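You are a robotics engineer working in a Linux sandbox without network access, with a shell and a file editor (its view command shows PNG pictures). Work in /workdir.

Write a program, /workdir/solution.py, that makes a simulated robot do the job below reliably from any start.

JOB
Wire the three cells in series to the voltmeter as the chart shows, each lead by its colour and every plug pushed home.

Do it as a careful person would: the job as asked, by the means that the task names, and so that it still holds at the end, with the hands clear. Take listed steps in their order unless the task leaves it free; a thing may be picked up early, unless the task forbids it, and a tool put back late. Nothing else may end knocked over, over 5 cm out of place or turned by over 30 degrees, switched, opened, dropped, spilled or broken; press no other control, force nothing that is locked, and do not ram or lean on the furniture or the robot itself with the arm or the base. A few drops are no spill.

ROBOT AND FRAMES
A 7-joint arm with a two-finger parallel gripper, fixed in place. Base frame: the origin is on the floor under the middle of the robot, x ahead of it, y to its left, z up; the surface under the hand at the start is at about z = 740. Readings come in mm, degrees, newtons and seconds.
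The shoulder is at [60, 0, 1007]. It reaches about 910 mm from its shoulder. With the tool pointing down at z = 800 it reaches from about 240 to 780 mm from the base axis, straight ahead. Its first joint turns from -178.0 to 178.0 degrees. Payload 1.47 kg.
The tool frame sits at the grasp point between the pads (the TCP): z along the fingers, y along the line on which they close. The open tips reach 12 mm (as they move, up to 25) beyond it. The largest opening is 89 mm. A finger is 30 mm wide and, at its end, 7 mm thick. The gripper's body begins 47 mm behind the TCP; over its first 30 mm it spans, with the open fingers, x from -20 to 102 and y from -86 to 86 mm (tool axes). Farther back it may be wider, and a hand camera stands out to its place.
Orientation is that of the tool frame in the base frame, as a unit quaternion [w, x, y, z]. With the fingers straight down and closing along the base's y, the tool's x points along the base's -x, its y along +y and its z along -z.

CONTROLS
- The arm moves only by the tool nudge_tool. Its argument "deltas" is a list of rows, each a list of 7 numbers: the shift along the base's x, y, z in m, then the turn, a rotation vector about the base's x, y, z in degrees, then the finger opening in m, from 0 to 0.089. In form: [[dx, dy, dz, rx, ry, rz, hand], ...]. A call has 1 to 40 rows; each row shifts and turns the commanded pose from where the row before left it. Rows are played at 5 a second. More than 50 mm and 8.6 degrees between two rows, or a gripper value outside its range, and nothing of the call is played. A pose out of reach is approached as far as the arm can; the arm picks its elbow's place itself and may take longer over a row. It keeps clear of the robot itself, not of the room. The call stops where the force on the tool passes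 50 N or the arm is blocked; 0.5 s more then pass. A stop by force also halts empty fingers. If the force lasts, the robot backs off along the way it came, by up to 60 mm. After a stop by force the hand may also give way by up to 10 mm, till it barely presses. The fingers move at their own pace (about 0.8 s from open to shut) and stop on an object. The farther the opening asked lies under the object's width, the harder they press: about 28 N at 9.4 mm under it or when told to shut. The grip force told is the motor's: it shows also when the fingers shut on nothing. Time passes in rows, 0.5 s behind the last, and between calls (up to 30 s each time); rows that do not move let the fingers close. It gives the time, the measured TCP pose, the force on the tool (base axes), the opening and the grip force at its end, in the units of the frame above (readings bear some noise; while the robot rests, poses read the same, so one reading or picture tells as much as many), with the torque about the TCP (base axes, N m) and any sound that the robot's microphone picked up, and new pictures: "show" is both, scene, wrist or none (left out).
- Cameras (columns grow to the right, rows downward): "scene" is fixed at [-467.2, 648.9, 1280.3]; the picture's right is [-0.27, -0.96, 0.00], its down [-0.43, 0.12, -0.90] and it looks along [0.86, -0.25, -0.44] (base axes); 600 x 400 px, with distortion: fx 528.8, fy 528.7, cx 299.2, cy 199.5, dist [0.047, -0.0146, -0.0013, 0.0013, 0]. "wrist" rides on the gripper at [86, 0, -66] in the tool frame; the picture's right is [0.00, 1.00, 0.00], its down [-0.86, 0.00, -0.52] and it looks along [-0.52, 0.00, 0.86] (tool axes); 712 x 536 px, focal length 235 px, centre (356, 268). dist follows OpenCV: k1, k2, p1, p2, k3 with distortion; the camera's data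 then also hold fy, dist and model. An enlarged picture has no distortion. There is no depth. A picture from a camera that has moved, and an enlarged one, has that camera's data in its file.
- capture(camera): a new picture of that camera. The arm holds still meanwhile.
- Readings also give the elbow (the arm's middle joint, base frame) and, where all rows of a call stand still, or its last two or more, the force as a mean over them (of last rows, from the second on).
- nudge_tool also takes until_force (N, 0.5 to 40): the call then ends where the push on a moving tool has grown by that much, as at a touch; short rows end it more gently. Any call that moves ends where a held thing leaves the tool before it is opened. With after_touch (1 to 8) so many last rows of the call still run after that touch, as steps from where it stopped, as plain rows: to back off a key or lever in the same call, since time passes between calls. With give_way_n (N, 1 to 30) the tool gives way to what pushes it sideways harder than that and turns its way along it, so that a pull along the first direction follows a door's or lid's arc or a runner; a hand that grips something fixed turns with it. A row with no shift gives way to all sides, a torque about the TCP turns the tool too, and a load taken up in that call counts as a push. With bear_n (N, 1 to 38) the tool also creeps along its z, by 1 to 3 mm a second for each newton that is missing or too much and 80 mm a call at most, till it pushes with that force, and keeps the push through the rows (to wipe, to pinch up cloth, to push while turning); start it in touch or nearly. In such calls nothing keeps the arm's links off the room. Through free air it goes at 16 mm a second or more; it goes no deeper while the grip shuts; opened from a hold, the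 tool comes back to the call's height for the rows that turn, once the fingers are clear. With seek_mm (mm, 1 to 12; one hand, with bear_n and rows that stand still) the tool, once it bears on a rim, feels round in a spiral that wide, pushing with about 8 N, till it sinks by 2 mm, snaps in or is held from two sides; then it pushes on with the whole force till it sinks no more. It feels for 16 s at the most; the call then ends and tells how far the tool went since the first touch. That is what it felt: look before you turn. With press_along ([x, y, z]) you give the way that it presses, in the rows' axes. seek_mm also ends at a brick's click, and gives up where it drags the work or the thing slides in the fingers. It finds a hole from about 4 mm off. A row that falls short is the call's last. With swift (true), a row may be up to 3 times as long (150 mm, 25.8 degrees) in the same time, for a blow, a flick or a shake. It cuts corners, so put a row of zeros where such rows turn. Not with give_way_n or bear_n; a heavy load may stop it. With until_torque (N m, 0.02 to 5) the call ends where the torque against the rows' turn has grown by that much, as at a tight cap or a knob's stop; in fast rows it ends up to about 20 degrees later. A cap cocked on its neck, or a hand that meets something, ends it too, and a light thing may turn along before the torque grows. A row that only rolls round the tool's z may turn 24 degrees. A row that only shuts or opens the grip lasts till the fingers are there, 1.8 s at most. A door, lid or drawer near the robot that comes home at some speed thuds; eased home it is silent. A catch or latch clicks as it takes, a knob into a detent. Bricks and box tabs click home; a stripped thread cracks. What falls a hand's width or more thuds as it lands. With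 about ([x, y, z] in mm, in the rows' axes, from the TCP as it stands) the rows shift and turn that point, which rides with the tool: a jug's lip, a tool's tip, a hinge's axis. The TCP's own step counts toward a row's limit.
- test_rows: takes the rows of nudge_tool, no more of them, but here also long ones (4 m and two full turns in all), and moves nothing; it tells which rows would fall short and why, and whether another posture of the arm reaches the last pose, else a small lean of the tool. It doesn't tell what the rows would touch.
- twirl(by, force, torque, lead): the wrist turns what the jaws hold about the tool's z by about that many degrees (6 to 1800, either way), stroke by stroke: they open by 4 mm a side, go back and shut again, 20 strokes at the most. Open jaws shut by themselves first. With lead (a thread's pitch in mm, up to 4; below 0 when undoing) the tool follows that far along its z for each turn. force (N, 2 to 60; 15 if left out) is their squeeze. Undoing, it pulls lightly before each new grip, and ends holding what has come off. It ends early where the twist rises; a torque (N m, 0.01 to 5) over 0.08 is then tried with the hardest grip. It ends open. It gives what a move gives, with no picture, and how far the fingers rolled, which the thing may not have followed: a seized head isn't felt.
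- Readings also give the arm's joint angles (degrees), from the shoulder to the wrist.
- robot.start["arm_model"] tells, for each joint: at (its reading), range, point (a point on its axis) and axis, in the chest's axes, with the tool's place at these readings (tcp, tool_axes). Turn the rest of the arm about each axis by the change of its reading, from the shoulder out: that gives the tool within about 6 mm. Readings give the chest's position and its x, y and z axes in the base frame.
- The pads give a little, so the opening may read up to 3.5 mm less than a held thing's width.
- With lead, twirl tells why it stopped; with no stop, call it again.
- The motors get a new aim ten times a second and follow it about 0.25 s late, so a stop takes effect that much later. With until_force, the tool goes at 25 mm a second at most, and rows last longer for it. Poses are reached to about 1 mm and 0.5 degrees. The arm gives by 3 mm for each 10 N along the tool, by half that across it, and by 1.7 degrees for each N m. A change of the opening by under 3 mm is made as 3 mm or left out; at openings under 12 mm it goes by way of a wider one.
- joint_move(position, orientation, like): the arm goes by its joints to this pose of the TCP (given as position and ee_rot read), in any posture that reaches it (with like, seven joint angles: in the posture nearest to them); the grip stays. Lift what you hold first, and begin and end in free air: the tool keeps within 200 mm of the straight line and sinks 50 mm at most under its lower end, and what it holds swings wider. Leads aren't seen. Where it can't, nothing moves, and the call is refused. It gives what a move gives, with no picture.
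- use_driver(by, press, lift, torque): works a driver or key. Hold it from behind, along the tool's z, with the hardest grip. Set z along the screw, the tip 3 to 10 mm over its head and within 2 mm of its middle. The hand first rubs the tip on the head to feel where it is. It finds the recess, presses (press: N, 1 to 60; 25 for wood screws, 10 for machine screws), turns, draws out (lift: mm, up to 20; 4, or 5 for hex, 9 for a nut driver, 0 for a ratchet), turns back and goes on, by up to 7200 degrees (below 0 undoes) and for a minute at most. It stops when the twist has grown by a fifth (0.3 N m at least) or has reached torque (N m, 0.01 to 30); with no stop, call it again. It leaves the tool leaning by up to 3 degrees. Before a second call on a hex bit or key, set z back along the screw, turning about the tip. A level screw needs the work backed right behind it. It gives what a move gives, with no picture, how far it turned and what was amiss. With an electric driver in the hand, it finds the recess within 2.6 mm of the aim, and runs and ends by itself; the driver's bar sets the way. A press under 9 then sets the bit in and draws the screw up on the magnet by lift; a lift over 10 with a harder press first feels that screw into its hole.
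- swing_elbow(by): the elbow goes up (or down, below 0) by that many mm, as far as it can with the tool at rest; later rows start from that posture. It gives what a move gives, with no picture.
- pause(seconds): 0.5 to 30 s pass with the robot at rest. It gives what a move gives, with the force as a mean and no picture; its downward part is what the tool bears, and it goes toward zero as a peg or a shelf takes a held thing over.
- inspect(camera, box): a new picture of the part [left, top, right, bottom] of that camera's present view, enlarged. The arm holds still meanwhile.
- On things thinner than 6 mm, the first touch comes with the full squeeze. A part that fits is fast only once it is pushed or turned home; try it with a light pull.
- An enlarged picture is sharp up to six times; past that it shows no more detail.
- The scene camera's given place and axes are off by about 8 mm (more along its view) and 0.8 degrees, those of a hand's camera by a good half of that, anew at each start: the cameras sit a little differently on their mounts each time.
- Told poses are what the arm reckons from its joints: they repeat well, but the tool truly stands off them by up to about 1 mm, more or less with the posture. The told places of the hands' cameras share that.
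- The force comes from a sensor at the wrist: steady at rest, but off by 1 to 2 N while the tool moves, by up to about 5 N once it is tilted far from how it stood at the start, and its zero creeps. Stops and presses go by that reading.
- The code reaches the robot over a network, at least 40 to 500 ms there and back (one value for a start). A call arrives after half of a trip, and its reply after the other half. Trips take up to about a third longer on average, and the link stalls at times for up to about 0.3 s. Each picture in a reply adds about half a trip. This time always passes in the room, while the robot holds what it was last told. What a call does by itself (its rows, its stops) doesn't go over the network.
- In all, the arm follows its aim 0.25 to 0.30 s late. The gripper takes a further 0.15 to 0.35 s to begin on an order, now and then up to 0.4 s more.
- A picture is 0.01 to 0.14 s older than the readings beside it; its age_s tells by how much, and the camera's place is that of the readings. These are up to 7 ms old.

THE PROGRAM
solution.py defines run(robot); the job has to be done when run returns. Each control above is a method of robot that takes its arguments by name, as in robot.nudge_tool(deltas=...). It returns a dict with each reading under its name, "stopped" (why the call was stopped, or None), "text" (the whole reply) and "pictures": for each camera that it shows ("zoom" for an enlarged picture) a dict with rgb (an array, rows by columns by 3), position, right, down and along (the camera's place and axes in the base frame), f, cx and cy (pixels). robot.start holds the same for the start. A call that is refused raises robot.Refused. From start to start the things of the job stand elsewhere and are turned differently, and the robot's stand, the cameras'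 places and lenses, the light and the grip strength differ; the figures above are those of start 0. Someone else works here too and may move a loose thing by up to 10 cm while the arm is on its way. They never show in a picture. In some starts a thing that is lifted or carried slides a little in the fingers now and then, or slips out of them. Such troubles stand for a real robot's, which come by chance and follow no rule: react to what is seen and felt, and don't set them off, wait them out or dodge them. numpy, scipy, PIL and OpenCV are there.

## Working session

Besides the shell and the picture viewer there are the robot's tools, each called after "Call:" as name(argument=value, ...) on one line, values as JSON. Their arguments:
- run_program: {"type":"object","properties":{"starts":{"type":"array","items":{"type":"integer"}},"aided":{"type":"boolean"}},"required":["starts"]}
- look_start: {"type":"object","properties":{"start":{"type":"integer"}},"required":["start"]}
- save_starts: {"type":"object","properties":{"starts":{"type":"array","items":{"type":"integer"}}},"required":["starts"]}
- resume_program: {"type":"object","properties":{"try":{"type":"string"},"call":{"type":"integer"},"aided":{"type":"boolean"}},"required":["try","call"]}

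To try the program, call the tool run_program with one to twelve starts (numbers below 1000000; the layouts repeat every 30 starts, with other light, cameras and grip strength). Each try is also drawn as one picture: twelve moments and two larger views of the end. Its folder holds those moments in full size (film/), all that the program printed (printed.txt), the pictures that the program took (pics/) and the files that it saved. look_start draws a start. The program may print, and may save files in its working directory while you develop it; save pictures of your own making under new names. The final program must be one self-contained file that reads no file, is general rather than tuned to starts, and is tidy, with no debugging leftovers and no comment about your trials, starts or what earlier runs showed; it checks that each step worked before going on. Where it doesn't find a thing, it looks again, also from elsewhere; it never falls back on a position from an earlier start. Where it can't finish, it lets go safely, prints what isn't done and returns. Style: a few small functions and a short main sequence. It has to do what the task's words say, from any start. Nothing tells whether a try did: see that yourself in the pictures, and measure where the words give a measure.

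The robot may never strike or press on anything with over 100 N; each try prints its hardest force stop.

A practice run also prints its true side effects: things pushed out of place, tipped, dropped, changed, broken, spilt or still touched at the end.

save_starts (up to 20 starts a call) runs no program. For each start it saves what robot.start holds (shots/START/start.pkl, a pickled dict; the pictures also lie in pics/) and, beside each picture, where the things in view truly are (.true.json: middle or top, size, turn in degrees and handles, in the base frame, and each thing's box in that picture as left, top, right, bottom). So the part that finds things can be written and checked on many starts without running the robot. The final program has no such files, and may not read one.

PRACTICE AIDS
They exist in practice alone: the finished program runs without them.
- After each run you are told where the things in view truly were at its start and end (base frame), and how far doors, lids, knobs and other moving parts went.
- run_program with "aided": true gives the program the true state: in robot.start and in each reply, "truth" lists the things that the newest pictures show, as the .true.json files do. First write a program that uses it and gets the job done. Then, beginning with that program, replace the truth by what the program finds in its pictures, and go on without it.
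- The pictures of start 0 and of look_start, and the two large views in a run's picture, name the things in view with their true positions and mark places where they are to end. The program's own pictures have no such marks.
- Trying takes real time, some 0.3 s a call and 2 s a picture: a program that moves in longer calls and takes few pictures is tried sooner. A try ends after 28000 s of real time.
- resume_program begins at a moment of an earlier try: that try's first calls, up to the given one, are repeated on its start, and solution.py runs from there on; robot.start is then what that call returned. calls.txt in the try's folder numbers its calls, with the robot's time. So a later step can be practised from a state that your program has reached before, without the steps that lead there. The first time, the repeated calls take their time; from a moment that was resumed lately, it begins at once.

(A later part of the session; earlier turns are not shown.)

```bash
cd /workdir; cat src/a_core.py src/b_board.py src/c_arm.py src/d_cal.py
```

```text
"""Wires three cells in series to a voltmeter with four banana leads. Lengths in mm, angles in degrees."""
from collections import namedtuple
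from itertools import product

import cv2
import numpy as np
from scipy.ndimage import gaussian_filter1d
from scipy.optimize import least_squares, minimize
from scipy.spatial.transform import Rotation

UP = np.array([0.0, 0.0, 1.0])
BENCH = 740.0
SOCKET_Z = BENCH + 46
# Distance of each socket along the board from the first, as the chart orders them.
SOCKETS = {"Zn1": 0, "Cu1": 54, "Zn2": 140, "Cu2": 194, "Zn3": 280, "Cu3": 334, "V+": 435, "COM": 489}
# The chart's leads in the order of work: the short ones from right to left, then the long one round them all.
CHART = {"red": ("Cu3", "V+"), "blue": ("Cu2", "Zn3"), "yellow": ("Cu1", "Zn2"), "black": ("Zn1", "COM")}
SHORT = ("red", "blue", "yellow")
TILT = 15.0  # the fingers lean forward so that the hand's body stays off the meter
HIGH = 270.0  # height of the tool at which the arm may swing over everything
OPEN = 26.0

Pose = namedtuple("Pose", "place yaw tilt")


def heading(yaw):
    return np.array([np.cos(np.radians(yaw)), np.sin(np.radians(yaw)), 0.0])


def wrap(angle):
    return (angle + 180) % 360 - 180


def tool_axes(yaw, tilt):
    """Fingers down and leaning forward by tilt, the camera behind them."""
    return Rotation.from_euler("ZY", [yaw, 180 - tilt], degrees=True).as_matrix()


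class Board:
    """The row of sockets: u runs along it to the right, v into its face, h up from the bench."""

    def __init__(self, x, y, yaw):
        self.origin, self.yaw = np.array([x, y, BENCH]), yaw
        self.axes = np.array([heading(yaw - 90), heading(yaw), UP])

    def world(self, points):
        return self.origin + np.asarray(points, float) @ self.axes

    def local(self, points):
        return (np.asarray(points, float) - self.origin) @ self.axes.T

    def socket(self, name):
        return self.world([SOCKETS[name], 0, SOCKET_Z - BENCH])

    def grid(self, u_range, v_range, h):
        return self.world(np.stack(np.meshgrid(np.arange(*u_range), np.arange(*v_range), h), -1)[:, :, 0])

    def pose(self, u, v, h, turn=0.0, tilt=TILT):
        return Pose(self.world([u, v, h]), self.yaw + turn, tilt)


class View:
    """A wrist picture with its camera; mount is the camera's turn and shift on its bracket."""

    def __init__(self, picture, mount=np.zeros(6)):
        self.picture = picture
        told = np.array([picture["right"], picture["down"], picture["along"]], float)
        self.axes = Rotation.from_rotvec(mount[:3], degrees=True).as_matrix() @ told
        self.eye = np.array(picture["position"], float) + mount[3:] @ told
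        self.f, self.centre = picture["f"], np.array([picture["cx"], picture["cy"]]) - 0.5

    def pixels(self, points):
        q = (np.asarray(points, float) - self.eye) @ self.axes.T
        return self.centre + self.f * q[..., :2] / np.maximum(q[..., 2:], 1e-3)

    def shows(self, points):
        at = self.pixels(points)
        return bool(np.all((at >= 0) & (at < self.picture["rgb"].shape[1::-1])))

    def rays(self, pixels):
        q = (np.asarray(pixels, float) - self.centre) / self.f
        return q @ self.axes[:2] + self.axes[2]

    def on_level(self, pixels, z):
        rays = self.rays(pixels)
        return self.eye + rays * (z - self.eye[2]) / rays[..., 2:]

    def sample(self, image, points, outside=0):
        """The image's values at a grid of places."""
        at = np.clip(self.pixels(points), -1e4, 1e4).astype(np.float32)
        return cv2.remap(image, at, None, cv2.INTER_LINEAR, borderValue=(outside,) * 3)

    def balanced(self):
        """The picture with the bench as white (1, 1, 1)."""
        rgb = self.picture["rgb"].astype(np.float32)
        value = rgb.max(2)
        pale = (value > np.percentile(value, 75)) & (value - rgb.min(2) < 0.35 * value)
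        return rgb / np.median(rgb[pale], 0).astype(np.float32)


def hues(rgb, low, high, saturation=0.45, value=0.25):
    hsv = cv2.cvtColor(rgb, cv2.COLOR_RGB2HSV)
    return ((hsv[..., 0] - low) % 360 < high - low) & (hsv[..., 1] > saturation) & (hsv[..., 2] > value)


def spot_board(view):
    """The board's rough pose from its coloured discs, dark boxes and blue jars, or None."""
    rgb = view.balanced()
    discs = hues(rgb, -10, 25, value=0.55)
    maps = [cv2.GaussianBlur(m.astype(np.float32), (0, 0), 1.5)
            for m in (discs, rgb.max(2) < 0.5, hues(rgb, 195, 220), rgb.min(2) > 0.6)]
    marks = [[(SOCKETS[s], 0, 46) for s in ("Cu1", "Cu2", "Cu3", "V+")],
             [(u + du, 0, 46) for u in (0, 140, 280, 435) for du in (-20, 27, 74)],
             [(u, 25, 100) for u in (27, 167, 307)],
             [(u, -25, 0) for u in range(0, 500, 60)]]

    def score(pose):
        board = Board(*pose)
        return sum(w * view.sample(m, board.world(p)[None]).mean()
                   for w, m, p in zip((0.5, 0.2, 0.2, 0.1), maps, marks))

    _, _, stats, middles = cv2.connectedComponentsWithStats(discs.astype(np.uint8))
    places = view.on_level(middles[1:][stats[1:, 4] > 8], SOCKET_Z)
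    guesses = []
    for a in places:
        for b in places:
            yaw = np.degrees(np.arctan2(*(b - a)[1::-1])) + 90
            if 80 < np.linalg.norm(b - a) < 400 and (a - view.eye) @ heading(yaw) > 0:
                guesses += [(*(a - SOCKETS[s] * heading(yaw - 90))[:2], yaw) for s in ("Cu1", "Cu2", "Cu3")]
    if not guesses:
        return None
    best = minimize(lambda p: -score(p), max(guesses, key=score), method="Nelder-Mead",
                    options={"initial_simplex": max(guesses, key=score) + np.vstack([np.zeros(3), np.diag([4, 4, 1])])})
    return Board(*best.x) if -best.fun > 0.45 else None


def shifted(pose, offset):
    return pose._replace(place=pose.place + offset)


def drawn_in(pose):
    """The pose brought toward the robot as far as the arm needs to reach it high over the bench."""
    level = pose.place * [1, 1, 0]
    return shifted(pose, level * min(640 / np.linalg.norm(level) - 1, 0))


def aloft(pose):
    return drawn_in(shifted(pose, (BENCH + HIGH - pose.place[2]) * UP))


class Arm:
    """Keeps the commanded pose. Its yaw isn't wrapped, as the wrist can't turn for ever."""

    def __init__(self, robot):
        self.robot, self.reply, self.mount = robot, robot.start, np.zeros(6)
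        self.model = {key: np.array(value, float) for key, value in robot.start["arm_model"].items()}
        self.chest, self.hand = np.array(robot.start["chest position"]), robot.start["opening"]
        self.start = self.measured()
        self.take_measured(0.0)

    def measured(self):
        w, x, y, z = self.reply["ee_rot"]
        return np.array(self.reply["position"], float), Rotation.from_quat([x, y, z, w]).as_matrix()

    def take_measured(self, near_yaw):
        place, self.axes = self.measured()
        yaw = np.degrees(np.arctan2(-self.axes[0, 1], self.axes[1, 1]))
        self.pose = Pose(place, near_yaw + wrap(yaw - near_yaw), np.degrees(np.arcsin(-self.axes[2, 0])))

    def bearing(self, place):
        x, y, _ = place - self.chest - self.model["point"][0]
        return np.degrees(np.arctan2(y, x))

    def tool_at(self, joints):
        turns = Rotation.from_rotvec(self.model["axis"] * (joints - self.model["at"])[:, None], degrees=True)
        place, axes = self.model["tcp"], self.model["tool_axes"].T
        for point, turn in zip(self.model["point"][::-1], turns.as_matrix()[::-1]):
            place, axes = point + turn @ (place - point), turn @ axes
        return self.chest + place, axes

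    def posture(self, pose, side):
        """Joint angles for a pose with the wrist wound to one side (-1 or 1), and their strain (under 1 is easy)."""
        roll = 180 * side - pose.yaw + self.bearing(pose.place)
        if abs(roll) > 235:
            return None, np.inf
        wanted = tool_axes(pose.yaw, pose.tilt)

        def misfit(joints):
            place, axes = self.tool_at(joints)
            return [*(place - pose.place), *(200 * (axes - wanted).ravel()), joints[2] / 60, joints[4] / 60,
                    max(joints[3] - 145, 0) / 12, max(abs(joints[6]) - 160, 0) / 8]

        guess = [self.bearing(pose.place), 20, 0, 100, 0, 80, np.clip(roll, -160, 160)]
        fit = least_squares(misfit, guess, method="lm", max_nfev=400, ftol=1e-3)
        return fit.x, np.linalg.norm(fit.fun)

    def eased(self, pose, side, roll=155, most=360):
        """The pose turned, by no more than most, till the wrist needn't roll any farther than roll."""
        wound = 180 * side - pose.yaw + self.bearing(pose.place)
        return pose._replace(yaw=pose.yaw + np.clip(wound - np.clip(wound, -roll, roll), -most, most))

    def easier_side(self, pose):
        return min((-1, 1), key=lambda side: self.posture(pose, side)[1])

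    def swing(self, pose, side):
        """Goes by the joints to a pose high over the bench."""
        x, y, z, w = Rotation.from_matrix(tool_axes(pose.yaw, pose.tilt)).as_quat()
        try:
            self.reply = self.robot.joint_move(position=pose.place.tolist(), orientation=[w, x, y, z],
                                               like=self.posture(pose, side)[0].tolist())
        except self.robot.Refused:
            return False
        self.take_measured(pose.yaw)
        return np.linalg.norm(self.pose.place - pose.place) < 5

    def steps(self, poses, step):
        """The way through the poses, cut into rows: for each its pose and the tool's axes."""
        last, way = self.pose, [(self.pose, self.axes)]
        for pose in poses:
            shift, yaw, tilt = (to - since for to, since in zip(pose, last))
            askew = Rotation.from_matrix(way[-1][1] @ tool_axes(last.yaw, last.tilt).T).as_rotvec(degrees=True)
            count = int(max(np.linalg.norm(shift) / step, (np.hypot(yaw, tilt) + np.linalg.norm(askew)) / 7)) + 1
            for part in np.arange(1, count + 1) / count:
                at = Pose(last.place + part * shift, last.yaw + part * yaw, last.tilt + part * tilt)
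                way.append((at, Rotation.from_rotvec((1 - part) * askew, True).as_matrix() @ tool_axes(*at[1:])))
            last = pose
        return way

    def go(self, *poses, step=35, **options):
        """Moves through the poses and tells whether it got there."""
        way = self.steps(poses, step)
        for first in range(0, len(way) - 1, 40):
            leg = way[first:first + 41]
            rows = [[*(to.place - at.place) / 1000, *Rotation.from_matrix(b @ a.T).as_rotvec(True), self.hand / 1000]
                    for (at, a), (to, b) in zip(leg, leg[1:])]
            self.reply = self.robot.nudge_tool(deltas=rows, **options)
            (place, axes), (self.pose, self.axes) = self.measured(), leg[-1]
            short = np.linalg.norm(place - self.pose.place) > 4 + 0.4 * self.force()
            dev_move(self, [self.pose], short or np.abs(axes - self.axes).max() > 0.06, options)  #DEV
            if self.reply["stopped"] or short or np.abs(axes - self.axes).max() > 0.06:
                self.take_measured(leg[len(leg) // 2][0].yaw)
                return False
        return True

    def shift(self, offset, **options):
        return self.go(shifted(self.pose, offset), **options)

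    def rise(self, **options):
        """Goes up to where the arm may swing, straight up at first."""
        height = self.pose.place[2] - BENCH
        return height > HIGH - 10 or self.go(shifted(self.pose, max(120 - height, 0) * UP), aloft(self.pose), **options)

    def force(self):
        return np.linalg.norm(self.reply["wrist_force"])

    def grip(self, opening):
        """Drives the fingers to an opening and tells the one that they reach."""
        self.hand = opening
        self.reply = self.robot.nudge_tool(deltas=[[0, 0, 0, 0, 0, 0, opening / 1000]] * 3)
        return self.reply["opening"]

    def settle(self):
        self.reply = self.robot.pause(seconds=0.5)

    def look(self):
        self.settle()
        return View(self.robot.capture(camera="wrist")["pictures"]["wrist"], self.mount)

    def zoom(self, place, radius):
        """An enlarged picture of what lies within the radius of a place."""
        self.settle()
        tcp, axes = self.measured()
        start = self.robot.start["pictures"]["wrist"]
        seen_at_start = self.start[0] + self.start[1] @ axes.T @ (place - tcp)
        view = View(start, self.mount)
        size = np.array(start["rgb"].shape[1::-1])
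        half = size * np.clip(radius * view.f / ((seen_at_start - view.eye) @ view.axes[2]) / size[1], 1 / 12, 0.5)
        middle = np.clip(view.pixels(seen_at_start), half, size - half)
        box = [int(edge) for edge in (*(middle - half), *(middle + half))]
        return View(self.robot.inspect(camera="wrist", box=box)["pictures"]["zoom"], self.mount)


def face_patch(view, image, board, name, half, scale):
    """The face round a socket as seen square on, with scale pixels to the mm."""
    steps = np.arange(-half * scale, half * scale + 1) / scale
    du, dh = np.meshgrid(steps, steps)
    return view.sample(image, board.socket(name) + du[..., None] * board.axes[0] + dh[..., None] * UP)


def best_match(patch, template, scale):
    """Offset in mm of the template's best place from the patch's middle, and how well it fits."""
    fit = cv2.matchTemplate(patch, template, cv2.TM_CCOEFF_NORMED)
    row, col = np.unravel_index(np.argmax(fit[1:-1, 1:-1]), (fit.shape[0] - 2, fit.shape[1] - 2))
    near = fit[row:row + 3, col:col + 3]
    fine = [0.5 * (a - c) / min(a - 2 * b + c, -1e-9) for a, b, c in (near[1], near[:, 1])]
    return (np.array([col, row]) + 1 + np.clip(fine, -1, 1) - (fit.shape[0] - 1) / 2) / scale, near[1, 1]


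def rings(radii, values, half, scale):
    steps = np.arange(-half * scale, half * scale + 1) / scale
    return np.interp(np.hypot(*np.meshgrid(steps, steps)), radii, values).astype(np.float32)


def see_discs(view, board):
    """Pixels of the middles of the socket discs that are in plain view."""
    value, found = view.balanced().max(2), {}
    template = rings([2, 3, 11.3, 12.7], [0.3, 1, 1, 0], 14, 2)
    for name in list(SOCKETS)[:-1]:
        if view.shows(board.socket(name) + np.outer([-30, 30], board.axes[0])):
            (du, dh), fit = best_match(face_patch(view, value, board, name, 30, 2), template, 2)
            if fit > 0.88:
                found[name] = view.pixels(board.socket(name) + du * board.axes[0] + dh * UP)
    return found


def see_fingers(arm):
    """The point between the fingertips, a picture of it and the pixel column at which it shows."""
    view = arm.zoom(arm.pose.place + 24 * arm.axes[:, 2], 38)
    tcp, axes = arm.measured()
    middle = tcp + 24 * axes[:, 2]
    x, y = np.arange(-8.0, 9), np.arange(-32, 32, 0.1)
    points = middle + x[:, None, None] * axes[:, 0] + y[:, None] * axes[:, 1]
    dark = (view.sample(view.balanced().max(2), points) < 0.4).mean(0)
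    slope = np.gradient(gaussian_filter1d(dark, 4))
    pairs = (slope - slope[:, None]) * (abs(y - y[:, None] - arm.hand) < 5)
    left, right = y[list(np.unravel_index(np.argmax(pairs), pairs.shape))]
    dev("gap", pairs.max(), right - left, (left + right) / 2)  #DEV
    if pairs.max() < 0.08:
        return []
    return [(middle, view.picture, view.pixels(middle + (left + right) / 2 * axes[:, 1])[0])]


def calibrate(views, fingers, board):
    """Fits the board's pose and the camera's mount to the discs in several views and to the fingertips."""
    sights = [(view.picture, see_discs(view, board)) for view in views]

    def misfit(x):
        errors = [x[3:6] / 1.5, x[6:] / 10]
        for picture, discs in sights:
            view = View(picture, x[3:])
            for name, pixel in discs.items():
                place = Board(*x[:3]).socket(name)
                errors.append((view.pixels(place) - pixel) * np.linalg.norm(place - view.eye) / view.f)
        for place, picture, column in fingers:
            view = View(picture, x[3:])
            errors.append(np.repeat(view.pixels(place)[0] - column, 50) * np.linalg.norm(place - view.eye) / view.f)
        return np.concatenate(errors)

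    fit = least_squares(misfit, [*board.origin[:2], board.yaw, *np.zeros(6)], loss="soft_l1", f_scale=1.5)
    dev("cal", fit.x, [len(d) for _, d in sights], fit.fun[6:].std())  #DEV
    return Board(*fit.x[:3]), fit.x[3:], sum(len(discs) for _, discs in sights)


def find_board(arm):
    """Spots the board, then measures it and the camera's mount from nearby."""
    board = spot_board(View(arm.robot.start["pictures"]["wrist"]))
    for bearing in (45, 75, 15, 105, -15):
        if board is not None:
            arm.swing(board.pose(245, -130, HIGH, -20, 0), -1)
            arm.grip(OPEN)
            views = [arm.look()]
            board = spot_board(views[0])
        if board is not None:
            arm.go(board.pose(245, -240, 110, -20, 0))
            fingers = see_fingers(arm)
            for pose in (board.pose(40, -150, 110, -25, 30), board.pose(170, -130, 100, -35, 10),
                         board.pose(400, -170, 190, -45, 5), board.pose(330, -120, 90, -40, 30)):
                arm.go(pose)
                views.append(arm.look())
            for _ in range(2):
                board, arm.mount, count = calibrate([View(view.picture, arm.mount) for view in views], fingers, board)
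            if count >= 10:
                return board
        arm.rise()
        arm.swing(Pose(arm.chest + 420 * heading(bearing) + 100 * UP, bearing - 25, 0), -1)
        board = spot_board(arm.look())
    return None
```

```bash
cd /workdir; cat src/e_plug.py src/f_survey.py
```

```text
# A plug along its own axis, from its middle: relief -27.5 to -17.5, body to 9.5, pin to 27.5.
TIP, SHOULDER_AT, BACK, TAIL = 27.5, 9.5, -17.5, -27.5
BODY = np.array([(x, y, z) for x in (BACK + 2, SHOULDER_AT - 2) for y in (-5, 5) for z in (-5, 5)])
HUES = {"red": (-20, 12), "yellow": (36, 65), "blue": (205, 250)}


class Plug:
    def __init__(self, colour, middle, yaw, roll=0.0):
        self.colour, self.middle, self.yaw, self.roll = colour, np.array(middle), yaw, roll
        self.axes = Rotation.from_euler("ZX", [yaw, roll], degrees=True).as_matrix().T
        self.fit, self.sight, self.socket = 0.0, None, None

    def world(self, points):
        return self.middle + np.asarray(points, float) @ self.axes


def colour_map(rgb, colour, dark=0.6):
    """How much each pixel looks like a lead of that colour, from 0 to 1; black begins under the value dark."""
    hue, saturation, value = cv2.split(cv2.cvtColor(cv2.GaussianBlur(rgb, (0, 0), 0.6), cv2.COLOR_RGB2HSV))
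    if colour == "black":
        return np.clip((dark - value) / 0.2, 0, 1) * np.clip((0.16 - saturation * value) / 0.06, 0, 1)
    low, high = HUES[colour]
    return np.clip((saturation - 0.15) / 0.4, 0, 1) * ((hue - low) % 360 < high - low) * np.clip(value / 0.15, 0, 1)


def outline(view, plug, count=48):
    """Pixels round the silhouette of the plug's body, their outward normals and the pixels per mm."""
    scale = view.f / ((plug.middle - view.eye) @ view.axes[2])
    corners = view.pixels(plug.world(BODY))
    turn = np.linspace(0, 2 * np.pi, 24, endpoint=False)
    rounded = corners[:, None] + 2 * scale * np.stack([np.cos(turn), np.sin(turn)], 1)
    hull = rounded.reshape(-1, 2)[cv2.convexHull(rounded.reshape(-1, 2).astype(np.float32), returnPoints=False)[:, 0]]
    sides = np.roll(hull, -1, 0) - hull
    ends = np.cumsum(np.linalg.norm(sides, axis=1))
    along = np.linspace(0, ends[-1], count, endpoint=False)
    i = np.searchsorted(ends, along, side="right")
    sides = sides[i] / np.linalg.norm(sides[i], axis=1, keepdims=True)
    return np.roll(hull, -1, 0)[i] - sides * (ends[i] - along)[:, None], sides[:, ::-1] * [1, -1], scale


def values(image, pixels):
    return cv2.remap(image, np.clip(pixels, -1e4, 1e4).reshape(1, -1, 2).astype(np.float32), None,
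                     cv2.INTER_LINEAR).reshape(pixels.shape[:-1])


def likeness(view, shade, plug):
    """How well a colour map shows the plug: body filled, edge clear, relief at the tail and none at the pin."""
    edge, normal, scale = outline(view, plug)
    steps = np.array([0.5, 1.5, 3.0])[:, None, None] * scale * normal
    body = values(shade, edge - steps).mean() - values(shade, edge + steps).mean()
    tail = values(shade, view.pixels(plug.world([(x, 0, 0) for x in (-24, -27, -30, -34)]))).mean()
    pin = values(shade, view.pixels(plug.world([(x, 0, 0) for x in (22, 25, 29, 32)]))).mean()
    return 0.8 * body + 0.2 * (tail - pin)


def fit_lying(sight, colour, place, roll):
    """The best pose of a plug that lies on the bench, on a face or on an edge, with its body near the place."""
    view, shade = sight.view, sight.shades[colour]

    def plug(x):
        return Plug(colour, np.array([x[0], x[1], BENCH + 7 / heading(roll)[0]]) + 4 * heading(x[2]), x[2], roll)

    def refine(guesses):
        x = np.array(max(guesses, key=lambda x: likeness(view, shade, plug(x))))
        return minimize(lambda x: -likeness(view, shade, plug(x)), x, method="Nelder-Mead",
                        options={"initial_simplex": x + np.vstack([np.zeros(3), np.diag([2, 2, 8])]),
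                                 "xatol": 0.15, "fatol": 1e-3})

    rough = refine([[*place[:2], yaw] for yaw in range(0, 360, 15)]).x
    best = refine([rough + ahead * heading(rough[2]) + [0, 0, flip] for ahead in range(-12, 13) for flip in (0, 180)])
    found = plug(best.x)
    found.fit, found.sight = -best.fun, sight
    return found


# Boxes on the bench as (u, v, h) ranges: base plate, meter, cell stands and jars.
SOLIDS = [((-51, 546), (-3, 200), (0, 8)), ((402, 522), (0, 100), (0, 158))] \
    + [((u - 25, u + 79), (0, 100), (0, 76)) for u in (0, 140, 280)] \
    + [((u - 12, u + 79), (12, 90), (0, 180)) for u in (0, 140, 280)]
BENCH_EDGE, BENCH_ENDS = -274, (-375, 810)

Scene = namedtuple("Scene", "loose seated sights")


def solids(seated):
    return np.array(SOLIDS + [((SOCKETS[s] - 8, SOCKETS[s] + 8), (-38, 0), (38, 54)) for s in seated], float)


class Sight:
    """What a view shows on the bench: a map for each colour, without the fingers, the apparatus and the floor."""

    def __init__(self, view, board, seated, dark=0.7):
        rgb = view.balanced()
        pixels = np.stack(np.meshgrid(np.arange(1, rgb.shape[1], 3), np.arange(1, rgb.shape[0], 3)), -1)
        across, down = np.moveaxis((pixels - view.centre) / view.f, -1, 0)
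        eye, rays = board.local(view.eye), view.rays(pixels) @ board.axes.T
        free = (down < 0.075) | ((abs(across) > 0.2 + 0.9 * down) & (down < 0.7))
        free &= eye[1] - rays[..., 1] * eye[2] / rays[..., 2] > BENCH_EDGE
        for box in solids(seated) + [-2, 2]:
            ends = (box - eye[:, None]) / rays[..., None]
            free &= np.maximum(ends.min(-1).max(-1), 0) > ends.max(-1).min(-1)
        free = cv2.resize(free.astype(np.float32), rgb.shape[1::-1])
        around = np.ones((int(15 * view.f / eye[2]) * 2 + 1,) * 2)
        light = np.maximum(cv2.morphologyEx(cv2.blur(rgb.max(2), (3, 3)), cv2.MORPH_CLOSE, around), 0.2)
        self.view, self.shades = view, {colour: colour_map(rgb, colour) * free for colour in SHORT}
        self.shades["black"] = colour_map(rgb / light[..., None], "black", dark) * free

    def shade(self, colour, points):
        return values(self.shades[colour], self.view.pixels(points))

    def others(self, colour, points):
        return np.max([self.shade(other, points) for other in CHART if other != colour], 0)

    def plugs(self, colour, grid, rolls=(0,)):
        """The plugs of a colour that lie on a 1 mm grid of places."""
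        mask = self.view.sample(self.shades[colour], grid) > 0.45
        depth = cv2.GaussianBlur(cv2.distanceTransform(mask.astype(np.uint8), cv2.DIST_L2, 5), (0, 0), 3)
        depth[cv2.dilate((depth > 15).astype(np.uint8), np.ones((61, 61))) > 0] = 0
        found = []
        for _ in range(6):
            peak = np.unravel_index(np.argmax(depth), depth.shape)
            if depth[peak] < 2.8:
                break
            depth[np.linalg.norm(grid - grid[peak], axis=2) < 17] = 0
            found.append(max((fit_lying(self, colour, grid[peak], roll) for roll in rolls), key=lambda plug: plug.fit))
        return [plug for plug in found if plug.fit > 0.45]


def look_from(arm, board, u, v=-96, turn=180, tilt=0):
    """Goes high over the bench; turned round, the camera stands straight above the row of sockets."""
    arm.rise()
    return arm.swing(board.pose(u, v, HIGH + 15, turn, tilt), 1 if turn or u > 200 else -1)


def loose_plugs(board, found, seated):
    """The best of the plugs found, each with its socket: left goes to left, so that no lead is crossed."""
    loose = []
    for colour, ends in CHART.items():
        sockets, best = [name for name in ends if name not in seated], []
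        for plug in sorted(found, key=lambda plug: -plug.fit):
            if plug.colour == colour and all(np.linalg.norm(other.middle - plug.middle) > 19 for other in best):
                best.append(plug)
        best = sorted(best[:len(sockets)], key=lambda plug: board.local(plug.middle)[0])
        if len(best) == 1:
            sockets.sort(key=lambda name: np.linalg.norm(board.socket(name) - best[0].middle))
        for plug, name in zip(best, sockets):
            plug.socket = name
            loose.append(plug)
    return loose


def survey(arm, board, seated, sure):
    """Looks over the bench from both ends, and from more places till each loose plug fits better than sure."""
    ends = sorted([(0,), (510,)], key=lambda end: abs(end[0] - board.local(arm.pose.place)[0]))
    found, sights = [], []
    for station in (*ends, (600, -60, 180, -20), (250,), (-100, -60, 180, -20), (400, -96, 0), (100, -96, 0)):
        look_from(arm, board, *station)
        sights.append(Sight(arm.look(), board, seated))
        grid = board.grid(np.clip([station[0] - 300, station[0] + 300], *BENCH_ENDS), (BENCH_EDGE, 170), 7)
        found += [plug for colour in CHART for plug in sights[-1].plugs(colour, grid)]
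        loose = loose_plugs(board, found, seated)
        if len(sights) > 1 and sum(plug.fit > sure for plug in loose) + len(seated) == len(SOCKETS):
            break
    dev_survey(board, loose, found, sights)  #DEV
    return Scene(loose, seated, sights)


def see_gaps(arm, board):
    """For each socket with a plug of the right colour in it: how much farther that stands out than the others."""
    lengths, names = {}, list(SOCKETS)
    across, out = np.meshgrid(np.arange(-12, 12, 0.25), np.arange(12, 55, 0.25))
    for pair in zip(names[::2], names[1::2]):
        middle = np.mean([SOCKETS[name] for name in pair])
        look_from(arm, board, middle, -105)
        view = arm.zoom(board.world([middle, -25, 50]), 45)
        for colour, name in [(colour, name) for colour in CHART for name in CHART[colour] if name in pair]:
            points = board.world(np.stack([SOCKETS[name] + across, -out, np.full(out.shape, 52)], -1))
            width = 0.25 * (view.sample(colour_map(view.balanced(), colour), points) > 0.5).sum(1)
            body = np.cumsum(np.clip(width - 11, -2, 2))
            dev("GAP", name, out[np.argmax(body), 0] - 27, body.max(), width[20], width[-1])  #DEV
            if body.max() > 50 and width[-1] < 11:
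                lengths[name] = out[np.argmax(body), 0]
    usual = np.clip(np.median([SHOULDER_AT - BACK, *lengths.values()]), 25, 29)
    return {name: length - usual for name, length in lengths.items()}
```

```bash
cd /workdir; cat src/g_plan.py
```

```text
# Points on the outside of the hand in the tool frame, from slices given as (least x, most x, half width, z).
HAND = np.array([(x, y, z) for low, high, half, z in [
    (-15, 15, 20, 26), (-15, 15, 24, 8), (-15, 15, 30, -8), (-15, 15, 37, -22), (-18, 18, 54, -40),
    (-20, 110, 54, -64), (-38, 110, 54, -80), (-60, 110, 54, -92), (-60, 110, 54, -135)]
    for x in np.linspace(low, high, 7) for y in np.linspace(-half, half, 9)])
HELD = np.array([17.0, 0, -23.5])  # a held plug's middle from the tool: ahead, left, up
HANG = 355.0  # height of the tool at which a short lead hangs free
DANGLE = 48.0  # how far behind the tool it then hangs
# The way (v, h, tilt) that sets its hanging plug down and tips it over with the pin toward the board.
LANDING = ((-50, 350, 35), (-54, 328, 35), (-128, 292, 25), (-183, 235, 15), (-200, 170, 5))

Grip = namedtuple("Grip", "plug pose flip cord cost")  # cord: how far behind the plug's middle its cord is taken
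Task = namedtuple("Task", "cost grip side seats")  # a plug that isn't seated is laid in a better place


def clearance(board, seated, pose):
    """Least distance between the hand and the apparatus on the way down to a pose."""
    points = board.local(pose.place + HAND @ tool_axes(pose.yaw, pose.tilt).T)
    points = (points + np.arange(0, 70, 12)[:, None, None] * UP).reshape(-1, 1, 3)
    boxes = solids(seated)
    return np.maximum(boxes[..., 0] - points, points - boxes[..., 1]).max(2).min()


def clutter(sight, colour, pose):
    """How much of other leads lies where the fingertips come down; a cord right across counts about 1."""
    ahead, left = np.meshgrid(np.arange(-14, 28, 2), np.arange(-24, 25, 2))
    points = pose.place + ahead[..., None] * heading(pose.yaw) + left[..., None] * heading(pose.yaw + 90)
    points[..., 2] = BENCH + 3
    return sight.others(colour, points).sum() / 40


def holding(board, middle, yaw, flip=0):
    """The tool's pose that holds a plug with this middle and yaw: from its cord's side or, flipped, from its pin's."""
    place = middle - 4 * heading(yaw) - (HELD[0] - 4) * heading(yaw + flip) - HELD[2] * UP
    return Pose(place, board.yaw + wrap(yaw + flip - board.yaw), TILT)


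def crossing(plug, along, aside, up):
    """Over how many mm of a stretch along the plug another lead shows at these offsets."""
    return plug.sight.others(plug.colour, plug.world(list(product(range(*along), aside, [up])))).sum() / len(aside)


def pinned(plug):
    """Whether another lead crosses the plug's pin."""
    return crossing(plug, (12, 28), (-4, 4), 1) > 1.5


def covered(plug, pose):
    """Whether another lead lies on the plug so that the fingers would take it too."""
    return crossing(plug, (-33, 8), (-1, 0, 1), 4) > 2 or (pinned(plug) and clutter(plug.sight, plug.colour, pose) > 0.9)


def shelter(board, place, sockets):
    """How much the cords from these sockets hang over a place: 1 within the loop of a short lead."""
    u, v, _ = board.local(place)
    spans = [(SOCKETS[name], SOCKETS[name], 0.4) for name in sockets]
    spans += [(SOCKETS[a], SOCKETS[b], 1) for a, b in map(CHART.get, SHORT) if {a, b} <= sockets]
    across = max((most * np.clip(2 + min(u - left, right - u) / 20, 0, 1) for left, right, most in spans), default=0)
    return across * np.clip((v + 170) / 35, 0, 1)


def body_grip(board, seated, plug, flip):
    pose = holding(board, plug.middle, plug.yaw, flip)
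    room = clearance(board, seated, pose)
    cost = clutter(plug.sight, plug.colour, pose) + crossing(plug, (-20, 9), (-3, 0, 3), 8) + 4 * max(0.7 - plug.fit, 0)
    cost += max(16 - room, 0) + 8 * shelter(board, plug.middle, seated) ** 2
    return Grip(plug, pose, flip, 0, cost if room > 3 else np.inf)


def cord_grips(board, seated, plug):
    """Grips along the cord behind a plug, by which the plug can be drawn out."""
    point, yaw, grips = plug.world([TAIL, 0, -5]), plug.yaw, []
    turns = np.arange(-36, 37, 3)
    for length in range(8, 170, 8):
        rays = np.array([point - np.arange(4, 22, 2)[:, None] * heading(yaw + turn) for turn in turns])
        seen = plug.sight.shade(plug.colour, rays).mean(1) - abs(turns) / 250
        if seen.max() < 0.1 and length > 60:
            break
        yaw += turns[np.argmax(seen)]
        point = point - 8 * heading(yaw)
        turn = (yaw - board.yaw + 90) % 180 - 90
        pose = Pose(point - 2 * heading(board.yaw + turn) + 25.5 * UP, board.yaw + turn, 4.0)
        if length >= 24 and clearance(board, seated, pose) > 12 and board.local(point)[1] > BENCH_EDGE + 25:
            cost = 2 * clutter(plug.sight, plug.colour, pose) + 8 * shelter(board, point, seated) ** 2 + length / 150
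            grips.append(Grip(plug, pose, 0, length - TAIL, cost))
    return sorted(grips, key=lambda grip: grip.cost)[:4]


def strain_cost(arm, pose, side):
    strain = arm.posture(pose, side)[1]
    return strain ** 2 if strain < 1.5 else np.inf


def waiting(colour, seated):
    """The pairs of sockets that are still to be wired before this lead."""
    return [set(CHART[other]) for other in list(CHART)[:list(CHART).index(colour)] if set(CHART[other]) - seated]


def in_the_way(board, colour, place, seated):
    """How much a plug of that colour at the place would hinder the leads that come before it, from 0 to 1."""
    return shelter(board, place + 100 * board.axes[1], set().union(*waiting(colour, seated)))


def home(board, socket):
    return holding(board, board.socket(socket) - SHOULDER_AT * board.axes[1], board.yaw)


def hangs(grip, seated):
    """Whether the grip can lift a whole lead off the bench and go on to a socket."""
    return grip.plug.colour in SHORT and not (grip.cord or grip.flip) and seated.isdisjoint(CHART[grip.plug.colour])


def hanging(arm, board, side, u, v, h, tilt, turn=0.0):
    """The tool's pose at a height from which a held lead hangs over a place."""
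    pose = arm.eased(board.pose(u, v, h, turn, tilt), side)
    return shifted(pose, DANGLE * heading(pose.yaw))


def slack(arm, pose, side):
    """The pose turned by the few degrees that closing jaws take up, if that keeps the wrist off its stop."""
    return arm.eased(pose, side, 172, 7)


def taking(arm, grip, side, tried):
    """What speaks against a grip with the wrist wound to that side."""
    if np.isinf(grip.cost):
        return np.inf
    again = sum(np.linalg.norm(old.pose.place - grip.pose.place) < 20 for old in tried)
    return grip.cost + 2.5 * again + strain_cost(arm, slack(arm, grip.pose, side), side)


def seating(arm, board, grip, side, seated):
    """The cost of going on from a grip to its socket, and the side to which the wrist is wound there."""
    twist = 0 if hangs(grip, seated) else 2 if grip.plug.colour in SHORT else 0.7
    goal = home(board, grip.plug.socket)
    return min((min(strain_cost(arm, goal, then), 3) + twist * (then != side), then) for then in (-1, 1))


def drawing(arm, board, plug, seated, tried):
    """The ways to draw a plug out by its cord."""
    return [Task(taking(arm, grip, side, tried), grip, side, False)
            for grip in cord_grips(board, seated, plug) for side in (-1, 1)]


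def tasks_for(arm, board, plug, scene, tried):
    """The ways to get on with a plug. Leads go in turn, but one that lies where an earlier one will hang goes first."""
    seated = scene.seated
    grip, flipped = (body_grip(board, seated, plug, flip) for flip in (0, 180))
    whole = hangs(grip, seated)
    ends = [end for end in scene.loose if end is plug or (whole and end.colour == plug.colour)]
    blocks = any(in_the_way(board, plug.colour, end.middle, seated) > 0.3 for end in ends)
    blocks &= sum(old.plug.colour == plug.colour for old in tried) < 3
    tasks = [Task(taking(arm, grip, side, tried) + seating(arm, board, grip, side, seated)[0], grip, side,
                  not (whole and blocks)) for side in (-1, 1)]
    if min(task.cost for task in tasks) > 3:
        tasks += [Task(4 + taking(arm, flipped, side, tried), flipped, side, False) for side in (-1, 1)]
        tasks += [task._replace(cost=5 + task.cost) for task in drawing(arm, board, plug, seated, tried)]
    rank = -6 if blocks else 12 * len(waiting(plug.colour, seated))
    return [task._replace(cost=rank + task.cost) for task in tasks]


def cheapest(tasks):
    return min((task for task in tasks if np.isfinite(task.cost)), key=lambda task: task.cost, default=None)


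def spot_cost(board, colour, middle, yaw, scene):
    """What speaks against laying a plug there: it should be easy to take again and in no other lead's way."""
    pose = holding(board, middle, yaw)
    cost = max(20 - clearance(board, scene.seated, pose), 0) + max(clutter(sight, colour, pose) for sight in scene.sights)
    cost += 6 * shelter(board, middle, scene.seated) + 6 * in_the_way(board, colour, middle, scene.seated)
    others = [(np.linalg.norm(other.middle - middle), other.colour) for other in scene.loose if other.colour != colour]
    return cost + sum(np.interp(distance, (40, 130 if other in SHORT else 70), (5, 0)) for distance, other in others)


def parking(arm, board, plug, scene):
    """For a short lead that is in the way: the u for its other plug and the pose that lays the held one."""
    def park(u):
        middles = board.world([(u, -85, 7), (u + width, -90, 7)])
        pose = holding(board, middles[1], board.yaw)
        side = arm.easier_side(pose)
        cost = sum(spot_cost(board, plug.colour, middle, board.yaw, scene) for middle in middles)
        cost += sum(min(strain_cost(arm, p, side), 20) for p in (pose, hanging(arm, board, side, u, *LANDING[0])))
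        return cost + np.linalg.norm(pose.place - arm.pose.place) / 800, u, pose

    width = 90 if plug.socket == CHART[plug.colour][1] else -90
    return min(map(park, range(-260 - width // 2, 760 - width // 2, 20)), key=lambda spot: spot[0])[1:]


def free_spot(arm, board, grip, side, scene):
    """The tool's pose that lays the held plug, or draws it by its cord, to where it is easy to take again."""
    def lay(u, v):
        middle = board.world([u, v, 7])
        if grip.cord:
            pose = grip.pose._replace(place=board.world([u, v - 50, 29]))
            away = (plug.middle - pose.place) * [1, 1, 0]
            middle = plug.middle - away * max(1 - grip.cord / np.linalg.norm(away), 0)
            yaw = np.degrees(np.arctan2(away[1], away[0]))
        else:
            pose = holding(board, middle, board.yaw, grip.flip)._replace(yaw=board.yaw + grip.flip * side)
            pose = arm.eased(pose, side, 165)
            yaw = pose.yaw - grip.flip
        cost = spot_cost(board, plug.colour, middle, yaw, scene) + min(strain_cost(arm, pose, side), 20)
        cost += max(20 - clearance(board, scene.seated, pose), 0) + 3 * (np.linalg.norm(plug.middle - middle) < 30)
        cost += np.linalg.norm(pose.place - arm.pose.place) / 400 + abs(u - SOCKETS[plug.socket]) / 600
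        for name in scene.seated & set(CHART[plug.colour]) if plug.colour in SHORT else []:
            cost += max(np.linalg.norm(pose.place - board.socket(name)) + 0.7 * grip.cord - 215, 0)
            cost += 3 * ((u - SOCKETS[name]) * (SOCKETS[plug.socket] - SOCKETS[name]) < 0)
        return cost, pose

    plug = grip.plug
    return min((lay(u, v) for u in range(-160, 750, 20) for v in (-90, -140, -190)), key=lambda spot: spot[0])[1]
```

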